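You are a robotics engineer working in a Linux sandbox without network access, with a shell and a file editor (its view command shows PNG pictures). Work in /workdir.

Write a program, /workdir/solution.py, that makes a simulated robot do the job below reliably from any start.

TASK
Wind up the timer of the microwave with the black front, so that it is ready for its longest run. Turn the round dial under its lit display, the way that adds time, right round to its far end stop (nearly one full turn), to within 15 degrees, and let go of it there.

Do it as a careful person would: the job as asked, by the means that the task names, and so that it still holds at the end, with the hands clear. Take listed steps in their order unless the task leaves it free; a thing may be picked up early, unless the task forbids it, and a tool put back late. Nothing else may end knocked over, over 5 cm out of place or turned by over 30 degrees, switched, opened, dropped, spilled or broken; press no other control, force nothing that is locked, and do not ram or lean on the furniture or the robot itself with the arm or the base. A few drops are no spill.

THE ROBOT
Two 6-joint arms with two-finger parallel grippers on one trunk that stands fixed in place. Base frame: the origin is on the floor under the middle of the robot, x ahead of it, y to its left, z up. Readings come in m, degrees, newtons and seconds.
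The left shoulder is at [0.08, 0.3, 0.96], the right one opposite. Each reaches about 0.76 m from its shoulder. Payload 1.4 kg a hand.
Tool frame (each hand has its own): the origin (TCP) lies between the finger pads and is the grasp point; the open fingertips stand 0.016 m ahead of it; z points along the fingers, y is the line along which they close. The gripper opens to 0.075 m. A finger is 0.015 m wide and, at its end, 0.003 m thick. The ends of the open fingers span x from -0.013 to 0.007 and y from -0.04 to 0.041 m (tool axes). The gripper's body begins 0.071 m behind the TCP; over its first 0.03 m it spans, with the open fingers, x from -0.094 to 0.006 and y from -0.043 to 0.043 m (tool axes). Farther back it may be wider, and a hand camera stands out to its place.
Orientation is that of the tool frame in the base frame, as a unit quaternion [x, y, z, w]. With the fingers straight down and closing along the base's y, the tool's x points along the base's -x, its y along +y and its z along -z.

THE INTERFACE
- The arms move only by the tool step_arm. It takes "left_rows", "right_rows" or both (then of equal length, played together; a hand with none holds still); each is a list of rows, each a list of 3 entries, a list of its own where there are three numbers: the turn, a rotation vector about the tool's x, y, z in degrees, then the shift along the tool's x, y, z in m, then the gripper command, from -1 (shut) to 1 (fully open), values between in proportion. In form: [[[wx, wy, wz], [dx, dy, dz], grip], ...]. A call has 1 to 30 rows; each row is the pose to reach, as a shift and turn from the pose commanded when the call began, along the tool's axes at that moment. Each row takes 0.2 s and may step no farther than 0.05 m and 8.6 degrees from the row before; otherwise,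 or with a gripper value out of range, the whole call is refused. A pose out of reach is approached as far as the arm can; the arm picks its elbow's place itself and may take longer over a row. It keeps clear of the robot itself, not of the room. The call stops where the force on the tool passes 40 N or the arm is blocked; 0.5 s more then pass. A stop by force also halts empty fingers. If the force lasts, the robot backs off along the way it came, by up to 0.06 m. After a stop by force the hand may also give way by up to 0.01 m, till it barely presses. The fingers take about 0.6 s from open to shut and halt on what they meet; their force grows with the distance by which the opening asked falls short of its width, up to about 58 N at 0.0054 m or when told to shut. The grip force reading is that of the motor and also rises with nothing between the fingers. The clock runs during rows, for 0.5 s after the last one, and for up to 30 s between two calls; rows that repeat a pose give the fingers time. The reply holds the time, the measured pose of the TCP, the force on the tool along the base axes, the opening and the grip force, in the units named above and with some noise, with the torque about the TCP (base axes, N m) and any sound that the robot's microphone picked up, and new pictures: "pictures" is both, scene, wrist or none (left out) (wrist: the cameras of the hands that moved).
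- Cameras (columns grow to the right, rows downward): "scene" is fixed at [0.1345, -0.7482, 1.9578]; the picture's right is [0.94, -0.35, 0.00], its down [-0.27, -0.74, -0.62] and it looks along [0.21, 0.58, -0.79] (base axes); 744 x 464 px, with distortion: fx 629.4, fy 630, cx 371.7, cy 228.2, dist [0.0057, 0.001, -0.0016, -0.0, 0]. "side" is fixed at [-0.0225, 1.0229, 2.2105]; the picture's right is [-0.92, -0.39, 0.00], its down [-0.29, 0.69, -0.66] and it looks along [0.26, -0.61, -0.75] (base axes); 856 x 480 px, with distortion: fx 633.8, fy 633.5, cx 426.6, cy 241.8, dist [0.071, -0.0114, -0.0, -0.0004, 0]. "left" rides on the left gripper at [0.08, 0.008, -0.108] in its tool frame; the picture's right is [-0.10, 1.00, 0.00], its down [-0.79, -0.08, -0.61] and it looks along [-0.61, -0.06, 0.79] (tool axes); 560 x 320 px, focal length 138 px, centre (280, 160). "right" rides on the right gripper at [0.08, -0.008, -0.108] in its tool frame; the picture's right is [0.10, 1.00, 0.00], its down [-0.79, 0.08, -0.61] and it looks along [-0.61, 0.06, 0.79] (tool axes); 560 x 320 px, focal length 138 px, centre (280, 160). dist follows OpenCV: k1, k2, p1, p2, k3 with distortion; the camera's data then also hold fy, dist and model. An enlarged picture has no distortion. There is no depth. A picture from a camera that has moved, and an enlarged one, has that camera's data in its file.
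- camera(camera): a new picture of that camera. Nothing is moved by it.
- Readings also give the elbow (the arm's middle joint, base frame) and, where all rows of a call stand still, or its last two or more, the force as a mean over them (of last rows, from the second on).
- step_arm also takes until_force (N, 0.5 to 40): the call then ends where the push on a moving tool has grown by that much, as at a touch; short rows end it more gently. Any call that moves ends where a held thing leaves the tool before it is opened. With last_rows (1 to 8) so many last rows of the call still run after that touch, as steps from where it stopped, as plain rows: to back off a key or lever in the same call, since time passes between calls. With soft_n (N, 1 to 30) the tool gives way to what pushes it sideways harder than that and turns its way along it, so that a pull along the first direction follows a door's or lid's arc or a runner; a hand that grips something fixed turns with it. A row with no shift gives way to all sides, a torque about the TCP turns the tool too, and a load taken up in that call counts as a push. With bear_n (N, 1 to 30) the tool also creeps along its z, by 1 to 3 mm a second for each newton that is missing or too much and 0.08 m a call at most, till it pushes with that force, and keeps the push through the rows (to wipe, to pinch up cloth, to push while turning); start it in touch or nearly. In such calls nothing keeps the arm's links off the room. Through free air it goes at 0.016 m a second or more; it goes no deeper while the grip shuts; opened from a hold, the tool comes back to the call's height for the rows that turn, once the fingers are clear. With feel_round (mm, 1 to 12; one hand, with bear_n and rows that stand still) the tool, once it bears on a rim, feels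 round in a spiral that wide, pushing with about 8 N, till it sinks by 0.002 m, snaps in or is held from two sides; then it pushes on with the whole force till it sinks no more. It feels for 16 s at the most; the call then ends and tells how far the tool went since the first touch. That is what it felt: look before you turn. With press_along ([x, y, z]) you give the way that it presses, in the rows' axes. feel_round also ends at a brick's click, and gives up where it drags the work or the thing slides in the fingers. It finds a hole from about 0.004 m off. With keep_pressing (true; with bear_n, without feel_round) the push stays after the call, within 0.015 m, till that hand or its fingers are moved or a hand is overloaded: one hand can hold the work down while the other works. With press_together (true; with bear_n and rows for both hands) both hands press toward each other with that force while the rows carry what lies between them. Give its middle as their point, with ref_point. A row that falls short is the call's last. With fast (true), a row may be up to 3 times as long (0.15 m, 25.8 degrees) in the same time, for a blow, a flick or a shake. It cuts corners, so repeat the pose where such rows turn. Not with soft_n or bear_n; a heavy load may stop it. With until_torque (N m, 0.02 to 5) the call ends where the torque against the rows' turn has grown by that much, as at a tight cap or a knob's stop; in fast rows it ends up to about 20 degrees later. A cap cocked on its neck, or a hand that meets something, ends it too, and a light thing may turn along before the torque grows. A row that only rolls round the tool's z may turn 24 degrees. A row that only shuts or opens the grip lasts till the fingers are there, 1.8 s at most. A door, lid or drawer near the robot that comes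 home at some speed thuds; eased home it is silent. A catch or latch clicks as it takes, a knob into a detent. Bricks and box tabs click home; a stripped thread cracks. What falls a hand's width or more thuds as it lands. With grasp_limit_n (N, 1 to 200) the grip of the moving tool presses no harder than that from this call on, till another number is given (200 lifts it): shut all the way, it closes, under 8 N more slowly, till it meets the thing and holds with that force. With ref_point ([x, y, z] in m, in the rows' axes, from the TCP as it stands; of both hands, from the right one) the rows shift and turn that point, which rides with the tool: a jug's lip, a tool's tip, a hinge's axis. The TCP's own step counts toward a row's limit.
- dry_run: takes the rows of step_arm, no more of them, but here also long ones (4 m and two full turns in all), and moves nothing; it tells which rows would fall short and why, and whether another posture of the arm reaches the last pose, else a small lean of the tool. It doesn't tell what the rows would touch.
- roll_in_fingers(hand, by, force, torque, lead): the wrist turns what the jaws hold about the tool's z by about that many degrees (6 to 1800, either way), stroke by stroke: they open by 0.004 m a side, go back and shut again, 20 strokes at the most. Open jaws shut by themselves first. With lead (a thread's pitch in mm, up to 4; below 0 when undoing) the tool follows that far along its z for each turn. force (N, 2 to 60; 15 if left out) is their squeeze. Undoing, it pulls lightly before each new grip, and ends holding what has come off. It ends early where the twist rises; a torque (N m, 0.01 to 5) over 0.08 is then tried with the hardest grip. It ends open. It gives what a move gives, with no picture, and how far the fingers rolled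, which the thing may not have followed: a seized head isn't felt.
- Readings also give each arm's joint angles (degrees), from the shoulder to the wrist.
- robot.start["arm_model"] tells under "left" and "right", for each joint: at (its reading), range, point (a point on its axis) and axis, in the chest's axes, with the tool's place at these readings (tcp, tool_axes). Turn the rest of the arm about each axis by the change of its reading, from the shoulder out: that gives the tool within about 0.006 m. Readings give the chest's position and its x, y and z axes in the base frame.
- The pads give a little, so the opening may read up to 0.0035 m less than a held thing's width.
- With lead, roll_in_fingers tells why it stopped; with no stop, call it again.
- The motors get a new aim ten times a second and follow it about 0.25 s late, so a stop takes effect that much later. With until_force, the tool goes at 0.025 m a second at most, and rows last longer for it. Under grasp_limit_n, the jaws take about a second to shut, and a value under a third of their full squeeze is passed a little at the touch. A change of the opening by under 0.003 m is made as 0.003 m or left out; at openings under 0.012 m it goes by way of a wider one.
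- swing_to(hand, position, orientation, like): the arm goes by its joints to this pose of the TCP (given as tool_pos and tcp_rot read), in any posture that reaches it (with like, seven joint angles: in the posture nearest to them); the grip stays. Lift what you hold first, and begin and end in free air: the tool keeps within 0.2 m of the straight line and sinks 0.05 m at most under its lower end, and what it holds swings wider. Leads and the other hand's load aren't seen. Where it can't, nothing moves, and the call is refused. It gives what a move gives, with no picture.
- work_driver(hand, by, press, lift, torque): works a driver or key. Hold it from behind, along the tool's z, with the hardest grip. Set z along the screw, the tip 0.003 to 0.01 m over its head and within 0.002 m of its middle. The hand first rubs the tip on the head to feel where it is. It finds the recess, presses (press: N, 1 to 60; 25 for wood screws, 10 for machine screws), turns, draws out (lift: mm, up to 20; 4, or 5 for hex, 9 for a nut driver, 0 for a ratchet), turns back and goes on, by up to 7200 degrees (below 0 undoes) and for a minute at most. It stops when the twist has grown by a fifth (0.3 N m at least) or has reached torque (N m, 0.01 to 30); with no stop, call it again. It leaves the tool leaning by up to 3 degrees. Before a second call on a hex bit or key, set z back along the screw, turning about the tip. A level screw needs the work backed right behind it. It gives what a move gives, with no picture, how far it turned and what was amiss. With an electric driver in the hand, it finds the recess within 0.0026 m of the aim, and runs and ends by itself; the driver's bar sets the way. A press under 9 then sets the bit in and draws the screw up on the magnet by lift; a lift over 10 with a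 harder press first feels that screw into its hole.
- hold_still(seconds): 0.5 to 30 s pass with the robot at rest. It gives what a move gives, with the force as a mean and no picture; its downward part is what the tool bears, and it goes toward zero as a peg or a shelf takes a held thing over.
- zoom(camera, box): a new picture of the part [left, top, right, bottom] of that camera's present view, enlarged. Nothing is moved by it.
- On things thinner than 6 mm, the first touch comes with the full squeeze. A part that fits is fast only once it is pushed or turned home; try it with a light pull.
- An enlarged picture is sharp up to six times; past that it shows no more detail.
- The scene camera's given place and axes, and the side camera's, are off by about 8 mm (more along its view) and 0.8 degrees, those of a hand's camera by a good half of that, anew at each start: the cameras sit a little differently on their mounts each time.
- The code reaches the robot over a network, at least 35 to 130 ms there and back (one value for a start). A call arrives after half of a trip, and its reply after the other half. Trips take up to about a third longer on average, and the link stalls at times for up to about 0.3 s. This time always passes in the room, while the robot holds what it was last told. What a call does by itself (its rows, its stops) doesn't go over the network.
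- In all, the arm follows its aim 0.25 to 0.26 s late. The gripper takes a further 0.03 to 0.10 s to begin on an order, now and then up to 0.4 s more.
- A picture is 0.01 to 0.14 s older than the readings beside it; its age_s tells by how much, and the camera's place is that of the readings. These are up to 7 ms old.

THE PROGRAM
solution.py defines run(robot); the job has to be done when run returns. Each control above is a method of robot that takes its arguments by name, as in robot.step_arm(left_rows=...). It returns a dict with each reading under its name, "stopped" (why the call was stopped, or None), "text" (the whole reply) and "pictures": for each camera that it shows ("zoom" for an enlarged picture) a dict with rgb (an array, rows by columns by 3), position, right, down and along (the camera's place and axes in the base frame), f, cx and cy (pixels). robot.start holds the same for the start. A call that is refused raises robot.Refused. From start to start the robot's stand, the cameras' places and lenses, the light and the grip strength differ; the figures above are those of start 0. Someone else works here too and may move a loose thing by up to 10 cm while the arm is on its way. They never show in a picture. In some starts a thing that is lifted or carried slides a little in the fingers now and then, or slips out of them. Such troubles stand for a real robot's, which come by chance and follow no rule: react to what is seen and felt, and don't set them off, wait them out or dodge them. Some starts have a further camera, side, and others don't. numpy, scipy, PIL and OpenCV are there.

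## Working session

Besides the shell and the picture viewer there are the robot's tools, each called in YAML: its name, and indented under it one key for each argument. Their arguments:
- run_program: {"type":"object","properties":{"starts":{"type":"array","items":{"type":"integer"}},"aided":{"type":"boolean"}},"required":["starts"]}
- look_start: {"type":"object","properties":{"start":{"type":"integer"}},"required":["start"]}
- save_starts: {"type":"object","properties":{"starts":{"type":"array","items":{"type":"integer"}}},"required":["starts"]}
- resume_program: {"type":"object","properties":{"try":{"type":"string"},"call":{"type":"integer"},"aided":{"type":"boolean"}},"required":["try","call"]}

Start 0 reads:
time_s: 0.0
left_tool_pos: [0.3068, 0.3024, 0.8848]
left_tcp_rot: [-0.001, 1.0, 0.003, 0.003]
left_ft_force: [0.3, 0.1, 0.6]
left_moment: [-0.02, -0.02, -0.03]
left_width: 0.075
left_grip_force: 0.0
left_joint angles: [-0.3, 7.9, 0.0, 118.3, 53.4, 90.4, -0.2]
left_elbow: [0.116, 0.3, 1.2219]
right_tool_pos: [0.3051, -0.3026, 0.8844]
right_tcp_rot: [0.0, 1.0, -0.003, -0.001]
right_ft_force: [0.6, -0.5, -0.4]
right_moment: [0.0, 0.0, 0.0]
right_width: 0.075
right_grip_force: 0.0
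right_joint angles: [-0.3, 7.9, 0.0, 118.4, 53.7, 90.4, -0.3]
right_elbow: [0.1159, -0.3, 1.2211]
chest position: [0.0001, 0.0001, 0.9599]
chest axes: [[1.0, 0.0, 0.0], [0.0, 1.0, 0.0], [0.0, 0.0, 1.0]]
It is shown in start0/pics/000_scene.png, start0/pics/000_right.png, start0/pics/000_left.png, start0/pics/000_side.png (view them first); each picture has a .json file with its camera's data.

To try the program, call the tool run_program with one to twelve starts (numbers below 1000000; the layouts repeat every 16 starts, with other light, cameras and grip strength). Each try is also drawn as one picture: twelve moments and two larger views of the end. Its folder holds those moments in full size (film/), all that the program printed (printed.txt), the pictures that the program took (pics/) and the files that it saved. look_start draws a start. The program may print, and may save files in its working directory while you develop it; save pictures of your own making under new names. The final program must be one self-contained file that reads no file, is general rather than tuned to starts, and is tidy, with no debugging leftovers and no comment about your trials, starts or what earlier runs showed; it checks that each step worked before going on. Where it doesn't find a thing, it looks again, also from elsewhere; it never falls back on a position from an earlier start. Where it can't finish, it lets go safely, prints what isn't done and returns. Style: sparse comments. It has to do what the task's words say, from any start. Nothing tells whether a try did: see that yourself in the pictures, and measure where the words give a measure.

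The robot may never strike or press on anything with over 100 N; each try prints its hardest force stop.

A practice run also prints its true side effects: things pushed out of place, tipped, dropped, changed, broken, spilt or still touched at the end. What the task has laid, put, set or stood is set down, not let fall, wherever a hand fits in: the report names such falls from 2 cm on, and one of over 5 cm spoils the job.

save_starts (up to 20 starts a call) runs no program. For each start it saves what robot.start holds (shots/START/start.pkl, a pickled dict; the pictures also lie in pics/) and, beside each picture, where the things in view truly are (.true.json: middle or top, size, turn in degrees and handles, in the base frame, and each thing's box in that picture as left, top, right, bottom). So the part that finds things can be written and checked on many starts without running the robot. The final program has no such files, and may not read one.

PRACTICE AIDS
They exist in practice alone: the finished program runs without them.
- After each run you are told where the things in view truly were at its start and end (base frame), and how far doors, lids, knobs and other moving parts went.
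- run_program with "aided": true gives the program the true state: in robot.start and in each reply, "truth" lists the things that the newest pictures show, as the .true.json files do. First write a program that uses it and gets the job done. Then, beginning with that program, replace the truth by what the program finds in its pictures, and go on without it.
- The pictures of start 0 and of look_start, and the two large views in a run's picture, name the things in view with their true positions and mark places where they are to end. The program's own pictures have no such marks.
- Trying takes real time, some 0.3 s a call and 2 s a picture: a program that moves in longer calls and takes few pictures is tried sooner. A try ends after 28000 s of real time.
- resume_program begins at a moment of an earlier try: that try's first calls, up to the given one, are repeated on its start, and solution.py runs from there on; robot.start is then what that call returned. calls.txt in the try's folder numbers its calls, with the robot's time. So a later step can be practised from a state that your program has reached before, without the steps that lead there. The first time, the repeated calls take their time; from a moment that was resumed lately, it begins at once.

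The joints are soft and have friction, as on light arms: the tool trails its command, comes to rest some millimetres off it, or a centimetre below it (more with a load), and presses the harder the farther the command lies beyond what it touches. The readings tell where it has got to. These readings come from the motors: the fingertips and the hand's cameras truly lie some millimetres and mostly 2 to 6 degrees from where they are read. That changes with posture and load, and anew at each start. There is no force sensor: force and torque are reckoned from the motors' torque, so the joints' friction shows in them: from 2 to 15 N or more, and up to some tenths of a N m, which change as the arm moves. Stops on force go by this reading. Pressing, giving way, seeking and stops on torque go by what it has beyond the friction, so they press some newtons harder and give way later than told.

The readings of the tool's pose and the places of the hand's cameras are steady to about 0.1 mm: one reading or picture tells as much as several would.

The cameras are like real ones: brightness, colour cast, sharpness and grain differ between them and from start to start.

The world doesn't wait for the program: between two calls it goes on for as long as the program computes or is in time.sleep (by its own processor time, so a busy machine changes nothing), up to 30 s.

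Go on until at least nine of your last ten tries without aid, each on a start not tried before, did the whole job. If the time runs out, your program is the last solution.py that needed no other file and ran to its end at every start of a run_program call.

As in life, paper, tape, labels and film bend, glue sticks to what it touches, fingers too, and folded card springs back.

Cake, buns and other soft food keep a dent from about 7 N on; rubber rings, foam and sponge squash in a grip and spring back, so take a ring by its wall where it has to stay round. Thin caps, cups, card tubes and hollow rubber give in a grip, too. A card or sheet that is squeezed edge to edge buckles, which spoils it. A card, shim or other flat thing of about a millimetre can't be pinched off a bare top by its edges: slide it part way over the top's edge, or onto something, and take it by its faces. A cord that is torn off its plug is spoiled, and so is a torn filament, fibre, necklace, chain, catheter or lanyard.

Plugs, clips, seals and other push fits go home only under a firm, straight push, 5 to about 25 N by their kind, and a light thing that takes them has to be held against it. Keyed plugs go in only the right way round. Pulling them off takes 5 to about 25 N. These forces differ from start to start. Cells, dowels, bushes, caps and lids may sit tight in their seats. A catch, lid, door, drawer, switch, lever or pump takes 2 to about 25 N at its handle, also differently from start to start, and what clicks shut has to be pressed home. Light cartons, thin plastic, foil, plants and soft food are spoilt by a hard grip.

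```bash
cd /workdir; ls -laR . | head -50; cat start0/pics/*.json
```

```text
.:
total 16
drwxr-xr-x  4 agent agent 4096 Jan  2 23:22 .
drwxr-xr-x 22 root  root  4096 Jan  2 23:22 ..
drwxr-xr-x  2 agent agent 4096 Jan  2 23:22 pics
drwxr-xr-x  3 agent agent 4096 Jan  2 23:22 start0

./pics:
total 8
drwxr-xr-x 2 agent agent 4096 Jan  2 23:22 .
drwxr-xr-x 4 agent agent 4096 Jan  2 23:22 ..

./start0:
total 12
drwxr-xr-x 3 agent agent 4096 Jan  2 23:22 .
drwxr-xr-x 4 agent agent 4096 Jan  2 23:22 ..
drwxr-xr-x 2 agent agent 4096 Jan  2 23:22 pics

./start0/pics:
total 1592
drwxr-xr-x 2 agent agent   4096 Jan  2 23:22 .
drwxr-xr-x 3 agent agent   4096 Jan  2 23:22 ..
-rw-r--r-- 1 agent agent    199 Jan  1  1970 000_left.json
-rw-r--r-- 1 agent agent 260629 Jan  1  1970 000_left.png
-rw-r--r-- 1 agent agent    199 Jan  1  1970 000_right.json
-rw-r--r-- 1 agent agent 246430 Jan  1  1970 000_right.png
-rw-r--r-- 1 agent agent    271 Jan  1  1970 000_scene.json
-rw-r--r-- 1 agent agent 478869 Jan  1  1970 000_scene.png
-rw-r--r-- 1 agent agent    276 Jan  1  1970 000_side.json
-rw-r--r-- 1 agent agent 613556 Jan  1  1970 000_side.png
{"position": [0.2258, 0.3099, 0.9931], "right": [0.0948, 0.9955, 0.0062], "down": [0.7833, -0.0785, 0.6168], "along": [0.6145, -0.0536, -0.7871], "f": 138.4, "cx": 280.0, "cy": 160.0, "age_s": 0.033}{"position": [0.2262, -0.311, 0.9923], "right": [-0.0995, 0.9951, -0.0069], "down": [0.7872, 0.0829, 0.6111], "along": [0.6086, 0.0553, -0.7915], "f": 138.4, "cx": 280.0, "cy": 160.0, "age_s": 0.038}{"position": [0.1345, -0.7482, 1.9578], "right": [0.9385, -0.3453, 0.0], "down": [-0.2717, -0.7386, -0.6169], "along": [0.213, 0.579, -0.787], "f": 629.4, "cx": 371.7, "cy": 228.2, "fy": 630.0, "dist": [0.0057, 0.001, -0.0016, -0.0, 0], "model": "radial", "age_s":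 0.047}{"position": [-0.0225, 1.0229, 2.2105], "right": [-0.9219, -0.3875, 0.0], "down": [-0.2895, 0.6888, -0.6646], "along": [0.2575, -0.6126, -0.7472], "f": 633.8, "cx": 426.6, "cy": 241.8, "fy": 633.5, "dist": [0.071, -0.0114, -0.0, -0.0004, 0], "model": "radial", "age_s": 0.054}
```

View /workdir/start0/pics/000_scene.png

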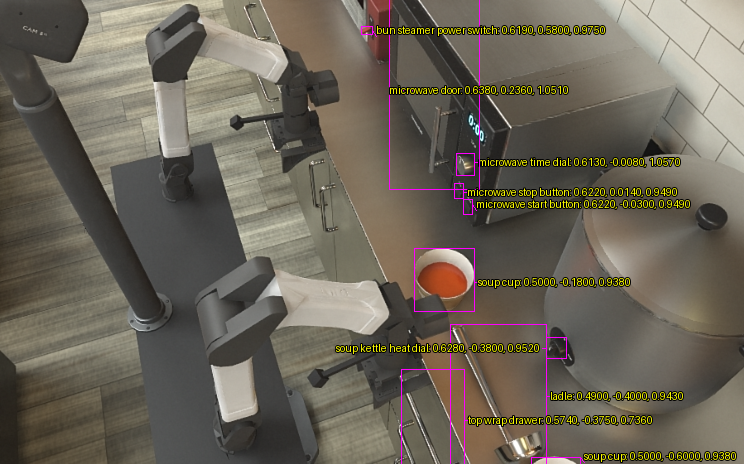

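View /workdir/start0/pics/000_side.png

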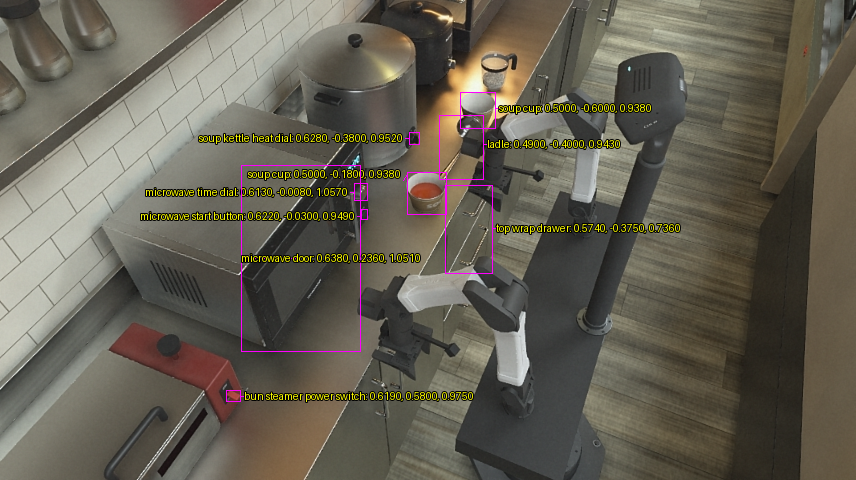

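View /workdir/start0/pics/000_left.png

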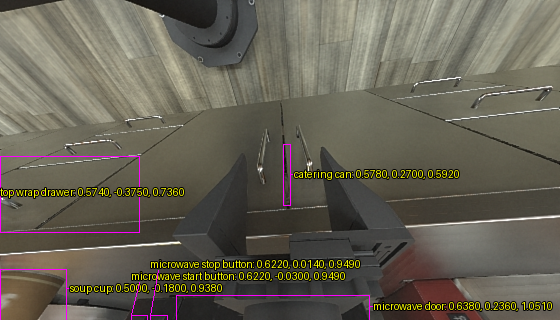

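View /workdir/start0/pics/000_right.png

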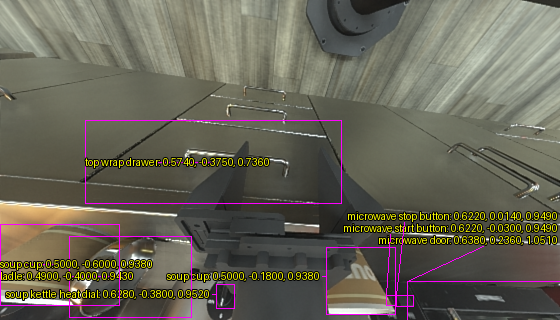

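save_starts:
  starts: [0,1,2,3,4,5,6,7,8,9,10,11,12,13,14,15,16,17,18,19]

```text
shots/0: start.pkl, pics/000_scene.true.json, pics/000_right.true.json, pics/000_left.true.json, pics/000_side.true.json
shots/1: start.pkl, pics/000_scene.true.json, pics/000_right.true.json, pics/000_left.true.json, pics/000_side.true.json
shots/2: start.pkl, pics/000_scene.true.json, pics/000_right.true.json, pics/000_left.true.json, pics/000_side.true.json
shots/3: start.pkl, pics/000_scene.true.json, pics/000_right.true.json, pics/000_left.true.json, pics/000_side.true.json
shots/4: start.pkl, pics/000_scene.true.json, pics/000_right.true.json, pics/000_left.true.json, pics/000_side.true.json
shots/5: start.pkl, pics/000_scene.true.json, pics/000_right.true.json, pics/000_left.true.json, pics/000_side.true.json
shots/6: start.pkl, pics/000_scene.true.json, pics/000_right.true.json, pics/000_left.true.json, pics/000_side.true.json
shots/7: start.pkl, pics/000_scene.true.json, pics/000_right.true.json, pics/000_left.true.json, pics/000_side.true.json
shots/8: start.pkl, pics/000_scene.true.json, pics/000_right.true.json, pics/000_left.true.json, pics/000_side.true.json
shots/9: start.pkl, pics/000_scene.true.json, pics/000_right.true.json, pics/000_left.true.json, pics/000_side.true.json
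shots/10: start.pkl, pics/000_scene.true.json, pics/000_right.true.json, pics/000_left.true.json, pics/000_side.true.json
shots/11: start.pkl, pics/000_scene.true.json, pics/000_right.true.json, pics/000_left.true.json, pics/000_side.true.json
shots/12: start.pkl, pics/000_scene.true.json, pics/000_right.true.json, pics/000_left.true.json, pics/000_side.true.json
shots/13: start.pkl, pics/000_scene.true.json, pics/000_right.true.json, pics/000_left.true.json, pics/000_side.true.json
shots/14: start.pkl, pics/000_scene.true.json, pics/000_right.true.json, pics/000_left.true.json, pics/000_side.true.json
shots/15: start.pkl, pics/000_scene.true.json, pics/000_right.true.json, pics/000_left.true.json, pics/000_side.true.json
shots/16: start.pkl, pics/000_scene.true.json, pics/000_right.true.json, pics/000_left.true.json, pics/000_side.true.json
shots/17: start.pkl, pics/000_scene.true.json, pics/000_right.true.json, pics/000_left.true.json, pics/000_side.true.json
shots/18: start.pkl, pics/000_scene.true.json, pics/000_right.true.json, pics/000_left.true.json, pics/000_side.true.json
shots/19: start.pkl, pics/000_scene.true.json, pics/000_right.true.json, pics/000_left.true.json, pics/000_side.true.json
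```

```bash
cd /workdir; nproc; free -g; python3 -c "import cv2,sys,scipy;print(cv2.__version__,sys.version,scipy.__version__)"; pip list 2>/dev/null; ls shots/0/pics; cat shots/0/pics/000_scene.true.json; python3 -c "
import pickle
d=pickle.load(open('shots/0/start.pkl','rb'))
for k,v in d.items():
    if k=='pictures':
        for c,p in v.items(): print(c,{a:(b.shape if a=='rgb' else b) for a,b in p.items()})
    else: print(repr(k),v)
"
```

```text
2
               total        used        free      shared  buff/cache   available
Mem:               3           0           3           0           0           3
Swap:              0           0           0
4.12.0 3.13.15 (main, Aug  5 2026, 12:25:43) [GCC 15.3.0] 1.16.1
000_left.json
000_left.png
000_left.true.json
000_right.json
000_right.png
000_right.true.json
000_scene.json
000_scene.png
000_scene.true.json
000_side.json
000_side.png
000_side.true.json
{"time_s": 0.0, "things": [{"name": "microwave time dial", "centre": [0.613, -0.008, 1.057], "handles": [[0.61, -0.008, 1.057]], "moves": "turns", "axis": [1.0, 0.0, 0.0], "pivot": [0.624, -0.008, 1.057], "now": 0.0, "shut_open": [0.0, 330.0], "box": [456, 153, 474, 175]}, {"name": "soup cup", "centre": [0.5, -0.18, 0.938], "size": [0.112, 0.107, 0.076], "yaw": -107.0, "tilt": 0, "foot_top_z": [0.9, 0.976], "box": [414, 248, 474, 311]}, {"name": "ladle", "centre": [0.49, -0.4, 0.943], "size": [0.28, 0.082, 0.087], "yaw": -90.0, "tilt": 0, "foot_top_z": [0.9, 0.987], "handles": [[0.492, -0.347, 0.918]], "box": [450, 324, 546, 466]}, {"name": "top wrap drawer", "centre": [0.574, -0.375, 0.736], "handles": [[0.384, -0.375, 0.796]], "moves": "slides", "axis": [-1.0, 0.0, 0.0], "now": 0.0, "shut_open": [0.0, 0.4], "box": [401, 369, 464, 466]}, {"name": "soup kettle heat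 dial", "centre": [0.628, -0.38, 0.952], "handles": [[0.629, -0.38, 0.952]], "moves": "turns", "axis": [-1.0, 0.0, 0.0], "pivot": [0.638, -0.38, 0.952], "now": 210.0, "shut_open": [210.0, 0.0], "box": [546, 337, 566, 358]}, {"name": "soup cup", "centre": [0.5, -0.6, 0.938], "size": [0.112, 0.107, 0.076], "yaw": 99.0, "tilt": 0, "foot_top_z": [0.9, 0.976], "box": [531, 457, 580, 467]}, {"name": "microwave door", "centre": [0.638, 0.236, 1.051], "handles": [[0.586, 0.076, 1.051]], "moves": "turns", "axis": [0.0, 0.0, -1.0], "pivot": [0.624, 0.423, 1.045], "now": 0.0, "shut_open": [0.0, 100.0], "box": [389, -11, 479, 189]}, {"name": "catering can", "centre": [0.578, 0.27, 0.592], "size": [0.156, 0.156, 0.175], "yaw": -94.0, "tilt": 0, "foot_top_z": [0.505, 0.68]}, {"name": "microwave start button", "centre": [0.622, -0.03, 0.949], "handles": [[0.62, -0.03, 0.949]], "moves": "slides", "axis": [1.0, 0.0, 0.0], "now": -0.0, "shut_open": [0.0, 0.002], "box": [463, 199, 472, 214]}, {"name": "bun steamer power switch", "centre": [0.619, 0.58, 0.975], "handles": [[0.613, 0.58, 0.973]], "moves": "turns", "axis": [0.0, 1.0, 0.0], "pivot": [0.635, 0.58, 0.98], "now": -18.0, "shut_open": [-18.0, 18.0], "box": [361, 26, 372, 34]}, {"name": "microwave stop button", "centre": [0.622, 0.014, 0.949], "handles": [[0.62, 0.014, 0.949]], "moves": "slides", "axis": [1.0, 0.0, 0.0], "now": -0.0, "shut_open": [0.0, 0.002], "box": [454, 183, 463, 198]}]}'stopped' None
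'text' time_s: 0.0
left_tool_pos: [0.3068, 0.3024, 0.8848]
left_tcp_rot: [-0.001, 1.0, 0.003, 0.003]
left_ft_force: [0.3, 0.1, 0.6]
left_moment: [-0.02, -0.02, -0.03]
left_width: 0.075
left_grip_force: 0.0
left_joint angles: [-0.3, 7.9, 0.0, 118.3, 53.4, 90.4, -0.2]
left_elbow: [0.116, 0.3, 1.2219]
right_tool_pos: [0.3051, -0.3026, 0.8844]
right_tcp_rot: [0.0, 1.0, -0.003, -0.001]
right_ft_force: [0.6, -0.5, -0.4]
right_moment: [0.0, 0.0, 0.0]
right_width: 0.075
right_grip_force: 0.0
right_joint angles: [-0.3, 7.9, 0.0, 118.4, 53.7, 90.4, -0.3]
right_elbow: [0.1159, -0.3, 1.2211]
chest position: [0.0001, 0.0001, 0.9599]
chest axes: [[1.0, 0.0, 0.0], [0.0, 1.0, 0.0], [0.0, 0.0, 1.0]]
'time_s' 0.0
'left_tool_pos' [0.3068, 0.3024, 0.8848]
'left_tcp_rot' [-0.001, 1.0, 0.003, 0.003]
'left_ft_force' [0.3, 0.1, 0.6]
'left_moment' [-0.02, -0.02, -0.03]
'left_width' 0.075
'left_grip_force' 0.0
'left_joint angles' [-0.3, 7.9, 0.0, 118.3, 53.4, 90.4, -0.2]
'left_elbow' [0.116, 0.3, 1.2219]
'right_tool_pos' [0.3051, -0.3026, 0.8844]
'right_tcp_rot' [0.0, 1.0, -0.003, -0.001]
'right_ft_force' [0.6, -0.5, -0.4]
'right_moment' [0.0, 0.0, 0.0]
'right_width' 0.075
'right_grip_force' 0.0
'right_joint angles' [-0.3, 7.9, 0.0, 118.4, 53.7, 90.4, -0.3]
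'right_elbow' [0.1159, -0.3, 1.2211]
'chest position' [0.0001, 0.0001, 0.9599]
'chest axes' [[1.0, 0.0, 0.0], [0.0, 1.0, 0.0], [0.0, 0.0, 1.0]]
scene {'position': array([ 0.1345, -0.7482,  1.9578]), 'right': array([ 0.9385, -0.3453,  0.    ]), 'down': array([-0.2717, -0.7386, -0.6169]), 'along': array([ 0.213,  0.579, -0.787]), 'f': 629.4, 'cx': 371.7, 'cy': 228.2, 'fy': 630.0, 'dist': array([ 0.0057,  0.001 , -0.0016, -0.    ,  0.    ]), 'model': 'radial', 'age_s': 0.047, 'rgb': (464, 744, 3)}
right {'position': array([ 0.2262, -0.311 ,  0.9923]), 'right': array([-0.0995,  0.9951, -0.0069]), 'down': array([0.7872, 0.0829, 0.6111]), 'along': array([ 0.6086,  0.0553, -0.7915]), 'f': 138.4, 'cx': 280.0, 'cy': 160.0, 'age_s': 0.038, 'rgb': (320, 560, 3)}
left {'position': array([0.2258, 0.3099, 0.9931]), 'right': array([0.0948, 0.9955, 0.0062]), 'down': array([ 0.7833, -0.0785,  0.6168]), 'along': array([ 0.6145, -0.0536, -0.7871]), 'f': 138.4, 'cx': 280.0, 'cy': 160.0, 'age_s': 0.033, 'rgb': (320, 560, 3)}
side {'position': array([-0.0225,  1.0229,  2.2105]), 'right': array([-0.9219, -0.3875,  0.    ]), 'down': array([-0.2895,  0.6888, -0.6646]), 'along': array([ 0.2575, -0.6126, -0.7472]), 'f': 633.8, 'cx': 426.6, 'cy': 241.8, 'fy': 633.5, 'dist': array([ 0.071 , -0.0114, -0.    , -0.0004,  0.    ]), 'model': 'radial', 'age_s': 0.054, 'rgb': (480, 856, 3)}
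'arm_model' {'left': {'at': [-0.3, 7.87, 0.0, 118.34, 53.43, 90.36, -0.23], 'range': [[-148.0, 173.0], [-88.0, 118.0], [0.0, 0.0], [2.0, 175.0], [-88.0, 88.0], [2.0, 178.0], [-118.0, 118.0]], 'point': [[0.06, 0.3, -0.0409], [0.08, 0.3001, 0.0], [0.08, 0.3001, 0.0], [0.1162, 0.3003, 0.2615], [0.3493, 0.3015, 0.1652], [0.3892, 0.3017, 0.0914], [0.35, 0.3018, 0.0559]], 'axis': [[0.0, 0.0, -1.0], [-0.0053, 1.0, 0.0], [0.0, 0.0, 0.0], [-0.0053, 1.0, 0.0], [-0.0053, 1.0, 0.0], [1.0, 0.0053, 0.0061], [-0.0061, -0.0063, 1.0]], 'slides': [False, False, False, False, False, False, False], 'tcp': [0.3068, 0.3025, -0.0754], 'tool_axes': [[-1.0, -0.0014, -0.0061], [-0.0014, 1.0, 0.0063], [0.0061, 0.0063, -1.0]]}, 'right': {'at': [-0.28, 7.94, 0.0, 118.43, 53.7, 90.36, -0.31], 'range': [[-148.0, 173.0], [-88.0, 118.0], [0.0, 0.0], [2.0, 175.0], [-88.0, 88.0], [2.0, 178.0], [-118.0, 118.0]], 'point': [[0.06, -0.3, -0.0409], [0.08, -0.3001, 0.0], [0.08, -0.3001, 0.0], [0.1165, -0.3003, 0.2615], [0.3493, -0.3014, 0.1645], [0.3887, -0.3016, 0.0904], [0.3492, -0.3016, 0.0552]], 'axis': [[0.0, 0.0, 1.0], [0.0049, 1.0, 0.0], [0.0, 0.0, 0.0], [0.0049, 1.0, 0.0], [0.0049, 1.0, 0.0], [-1.0, 0.0049, 0.0013], [-0.0013, -0.0062, -1.0]], 'slides': [False, False, False, False, False, False, False], 'tcp': [0.305, -0.3025, -0.0758], 'tool_axes': [[-1.0, -0.0006, 0.0013], [-0.0006, 1.0, -0.0062], [-0.0013, -0.0062, -1.0]]}}
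```

```bash
cd /workdir; cat > ov.py <<'E'
import pickle,json,numpy as np,cv2,sys
ims=[];ims2=[]
for s in range(20):
    d=pickle.load(open(f'shots/{s}/start.pkl','rb'))
    t=json.load(open(f'shots/{s}/pics/000_scene.true.json'))
    print(s,list(d['pictures']),d['pictures']['scene']['position'],d['pictures']['scene']['along'],d['pictures']['scene']['rgb'].shape,d['chest position'],d['left_tool_pos'])
    L=t if isinstance(t,list) else t.get('things')
    for x in L:
        if 'time dial' in x['name']: print('    ',x)
    im=cv2.resize(d['pictures']['scene']['rgb'],(496,310)); cv2.putText(im,str(s),(5,25),0,1,(255,255,0),2); ims.append(im)
cv2.imwrite('ov.png',np.vstack([np.hstack(ims[i:i+4]) for i in range(0,20,4)])[...,::-1])
E
python3 ov.py
```

```text
0 ['scene', 'right', 'left', 'side'] [ 0.1345 -0.7482  1.9578] [ 0.213  0.579 -0.787] (464, 744, 3) [0.0001, 0.0001, 0.9599] [0.3068, 0.3024, 0.8848]
     {'name': 'microwave time dial', 'centre': [0.613, -0.008, 1.057], 'handles': [[0.61, -0.008, 1.057]], 'moves': 'turns', 'axis': [1.0, 0.0, 0.0], 'pivot': [0.624, -0.008, 1.057], 'now': 0.0, 'shut_open': [0.0, 330.0], 'box': [456, 153, 474, 175]}
1 ['scene', 'right', 'left', 'side'] [ 0.0326 -0.4885  1.5503] [ 0.519   0.5763 -0.6312] (464, 744, 3) [0.0001, -0.0002, 0.9599] [0.3966, 0.3025, 0.8855]
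     {'name': 'microwave time dial', 'centre': [0.713, -0.058, 1.057], 'handles': [[0.71, -0.058, 1.057]], 'moves': 'turns', 'axis': [1.0, 0.0, 0.0], 'pivot': [0.724, -0.058, 1.057], 'now': 0.0, 'shut_open': [0.0, 330.0], 'box': [474, 165, 498, 189]}
2 ['scene', 'right', 'left', 'side'] [-0.0782 -0.593   1.9175] [ 0.4405  0.5023 -0.744 ] (464, 744, 3) [0.0001, -0.0001, 0.96] [0.3971, 0.3021, 0.8851]
     {'name': 'microwave time dial', 'centre': [0.713, -0.008, 1.057], 'handles': [[0.71, -0.008, 1.057]], 'moves': 'turns', 'axis': [1.0, 0.0, 0.0], 'pivot': [0.724, -0.008, 1.057], 'now': 0.0, 'shut_open': [0.0, 330.0], 'box': [469, 149, 492, 172]}
3 ['scene', 'right', 'left', 'side'] [ 0.1876 -0.5455  1.6253] [ 0.2858  0.6376 -0.7154] (464, 744, 3) [0.0001, -0.0001, 0.9602] [0.3988, 0.3027, 0.8853]
     {'name': 'microwave time dial', 'centre': [0.663, 0.042, 1.057], 'handles': [[0.66, 0.042, 1.057]], 'moves': 'turns', 'axis': [1.0, 0.0, 0.0], 'pivot': [0.674, 0.042, 1.057], 'now': 0.0, 'shut_open': [0.0, 330.0], 'box': [464, 149, 484, 172]}
4 ['scene', 'right', 'left', 'side'] [-0.4614 -0.9115  2.0227] [ 0.5157  0.5852 -0.6258] (464, 744, 3) [-0.0001, -0.0001, 0.9601] [0.3046, 0.2996, 0.8847]
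     {'name': 'microwave time dial', 'centre': [0.613, -0.008, 1.057], 'handles': [[0.61, -0.008, 1.057]], 'moves': 'turns', 'axis': [1.0, 0.0, 0.0], 'pivot': [0.624, -0.008, 1.057], 'now': 0.0, 'shut_open': [0.0, 330.0], 'box': [432, 174, 449, 191]}
5 ['scene', 'right', 'left', 'side'] [ 0.2464 -0.4776  1.7086] [ 0.2853  0.5012 -0.8169] (464, 744, 3) [-0.0, 0.0, 0.9599] [0.3972, 0.2997, 0.8851]
     {'name': 'microwave time dial', 'centre': [0.713, -0.058, 1.057], 'handles': [[0.71, -0.058, 1.057]], 'moves': 'turns', 'axis': [1.0, 0.0, 0.0], 'pivot': [0.724, -0.058, 1.057], 'now': 0.0, 'shut_open': [0.0, 330.0], 'box': [483, 146, 508, 173]}
6 ['scene', 'right', 'left', 'side'] [0.2003 0.6126 2.0478] [ 0.2291 -0.4716 -0.8515] (464, 744, 3) [0.0, 0.0001, 0.9601] [0.3962, 0.2994, 0.885]
     {'name': 'microwave time dial', 'centre': [0.713, -0.008, 1.057], 'handles': [[0.71, -0.008, 1.057]], 'moves': 'turns', 'axis': [1.0, 0.0, 0.0], 'pivot': [0.724, -0.008, 1.057], 'now': 0.0, 'shut_open': [0.0, 330.0], 'box': [269, 139, 288, 163]}
7 ['scene', 'right', 'left', 'side'] [-0.0966 -0.7465  1.7813] [ 0.4458  0.6342 -0.6317] (464, 744, 3) [0.0002, 0.0, 0.96] [0.3963, 0.3004, 0.8859]
     {'name': 'microwave time dial', 'centre': [0.663, 0.042, 1.057], 'handles': [[0.66, 0.042, 1.057]], 'moves': 'turns', 'axis': [1.0, 0.0, 0.0], 'pivot': [0.674, 0.042, 1.057], 'now': 0.0, 'shut_open': [0.0, 330.0], 'box': [449, 155, 469, 177]}
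8 ['scene', 'right', 'left', 'side'] [-0.2669  0.7623  1.6655] [ 0.5289 -0.656  -0.5385] (464, 744, 3) [-0.0, -0.0001, 0.96] [0.3064, 0.3028, 0.8852]
     {'name': 'microwave time dial', 'centre': [0.613, -0.008, 1.057], 'handles': [[0.61, -0.008, 1.057]], 'moves': 'turns', 'axis': [1.0, 0.0, 0.0], 'pivot': [0.624, -0.008, 1.057], 'now': 0.0, 'shut_open': [0.0, 330.0], 'box': [258, 173, 280, 195]}
9 ['scene', 'right', 'left', 'side'] [-0.0401 -0.4503  1.5019] [ 0.6087  0.5505 -0.5714] (464, 744, 3) [-0.0, 0.0, 0.9601] [0.3978, 0.3006, 0.8863]
     {'name': 'microwave time dial', 'centre': [0.713, -0.058, 1.057], 'handles': [[0.71, -0.058, 1.057]], 'moves': 'turns', 'axis': [1.0, 0.0, 0.0], 'pivot': [0.724, -0.058, 1.057], 'now': 0.0, 'shut_open': [0.0, 330.0], 'box': [469, 163, 493, 186]}
10 ['scene', 'right', 'left', 'side'] [0.2591 0.5894 1.611 ] [ 0.2646 -0.6593 -0.7038] (464, 744, 3) [-0.0, -0.0001, 0.9602] [0.3982, 0.2992, 0.8856]
     {'name': 'microwave time dial', 'centre': [0.713, -0.008, 1.057], 'handles': [[0.71, -0.008, 1.057]], 'moves': 'turns', 'axis': [1.0, 0.0, 0.0], 'pivot': [0.724, -0.008, 1.057], 'now': 0.0, 'shut_open': [0.0, 330.0], 'box': [255, 158, 276, 181]}
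11 ['scene', 'right', 'left', 'side'] [ 0.0378 -0.534   1.5264] [ 0.4807  0.6429 -0.5964] (464, 744, 3) [-0.0001, 0.0001, 0.9602] [0.398, 0.2994, 0.8868]
     {'name': 'microwave time dial', 'centre': [0.663, 0.042, 1.057], 'handles': [[0.66, 0.042, 1.057]], 'moves': 'turns', 'axis': [1.0, 0.0, 0.0], 'pivot': [0.674, 0.042, 1.057], 'now': 0.0, 'shut_open': [0.0, 330.0], 'box': [447, 157, 469, 178]}
12 ['scene', 'right', 'left', 'side'] [ 0.202  -0.4148  1.7345] [ 0.3209  0.4438 -0.8367] (464, 744, 3) [0.0001, -0.0001, 0.96] [0.3976, 0.2998, 0.8866]
     {'name': 'microwave time dial', 'centre': [0.713, -0.058, 1.057], 'handles': [[0.71, -0.058, 1.057]], 'moves': 'turns', 'axis': [1.0, 0.0, 0.0], 'pivot': [0.724, -0.058, 1.057], 'now': 0.0, 'shut_open': [0.0, 330.0], 'box': [481, 141, 507, 168]}
13 ['scene', 'right', 'left', 'side'] [0.1148 0.561  1.5444] [ 0.4217 -0.6564 -0.6255] (464, 744, 3) [-0.0, 0.0001, 0.9598] [0.3993, 0.3002, 0.8853]
     {'name': 'microwave time dial', 'centre': [0.713, -0.008, 1.057], 'handles': [[0.71, -0.008, 1.057]], 'moves': 'turns', 'axis': [1.0, 0.0, 0.0], 'pivot': [0.724, -0.008, 1.057], 'now': 0.0, 'shut_open': [0.0, 330.0], 'box': [266, 164, 287, 187]}
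14 ['scene', 'right', 'left', 'side'] [0.0961 0.575  1.5326] [ 0.425  -0.6635 -0.6157] (464, 744, 3) [0.0001, -0.0001, 0.9601] [0.3989, 0.3012, 0.8851]
     {'name': 'microwave time dial', 'centre': [0.663, 0.042, 1.057], 'handles': [[0.66, 0.042, 1.057]], 'moves': 'turns', 'axis': [1.0, 0.0, 0.0], 'pivot': [0.674, 0.042, 1.057], 'now': 0.0, 'shut_open': [0.0, 330.0], 'box': [250, 154, 275, 180]}
15 ['scene', 'right', 'left', 'side'] [ 0.1155 -0.4675  1.6586] [ 0.3666  0.5585 -0.7441] (464, 744, 3) [-0.0, 0.0001, 0.9601] [0.3974, 0.2995, 0.8847]
     {'name': 'microwave time dial', 'centre': [0.663, 0.042, 1.057], 'handles': [[0.66, 0.042, 1.057]], 'moves': 'turns', 'axis': [1.0, 0.0, 0.0], 'pivot': [0.674, 0.042, 1.057], 'now': 0.0, 'shut_open': [0.0, 330.0], 'box': [453, 148, 474, 171]}
16 ['scene', 'right', 'left', 'side'] [-0.016   0.5719  1.4992] [ 0.4608 -0.6768 -0.5741] (464, 744, 3) [0.0, -0.0, 0.9599] [0.3071, 0.3023, 0.8851]
     {'name': 'microwave time dial', 'centre': [0.613, -0.008, 1.057], 'handles': [[0.61, -0.008, 1.057]], 'moves': 'turns', 'axis': [1.0, 0.0, 0.0], 'pivot': [0.624, -0.008, 1.057], 'now': 0.0, 'shut_open': [0.0, 330.0], 'box': [261, 164, 282, 188]}
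17 ['scene', 'right', 'left', 'side'] [ 0.0321 -0.5254  2.0311] [ 0.3497  0.4165 -0.8392] (464, 744, 3) [0.0, 0.0001, 0.9601] [0.3969, 0.3025, 0.8853]
     {'name': 'microwave time dial', 'centre': [0.713, -0.058, 1.057], 'handles': [[0.71, -0.058, 1.057]], 'moves': 'turns', 'axis': [1.0, 0.0, 0.0], 'pivot': [0.724, -0.058, 1.057], 'now': 0.0, 'shut_open': [0.0, 330.0], 'box': [483, 146, 506, 169]}
18 ['scene', 'right', 'left', 'side'] [ 0.1707 -0.7325  1.9439] [ 0.2636  0.5744 -0.775 ] (464, 744, 3) [0.0002, 0.0, 0.96] [0.3969, 0.3017, 0.8851]
     {'name': 'microwave time dial', 'centre': [0.713, -0.008, 1.057], 'handles': [[0.71, -0.008, 1.057]], 'moves': 'turns', 'axis': [1.0, 0.0, 0.0], 'pivot': [0.724, -0.008, 1.057], 'now': 0.0, 'shut_open': [0.0, 330.0], 'box': [467, 158, 486, 180]}
19 ['scene', 'right', 'left', 'side'] [ 0.1754 -0.4925  1.6741] [ 0.2947  0.5735 -0.7644] (464, 744, 3) [0.0, 0.0, 0.9599] [0.3989, 0.2979, 0.8861]
     {'name': 'microwave time dial', 'centre': [0.663, 0.042, 1.057], 'handles': [[0.66, 0.042, 1.057]], 'moves': 'turns', 'axis': [1.0, 0.0, 0.0], 'pivot': [0.674, 0.042, 1.057], 'now': 0.0, 'shut_open': [0.0, 330.0], 'box': [458, 145, 479, 169]}
```

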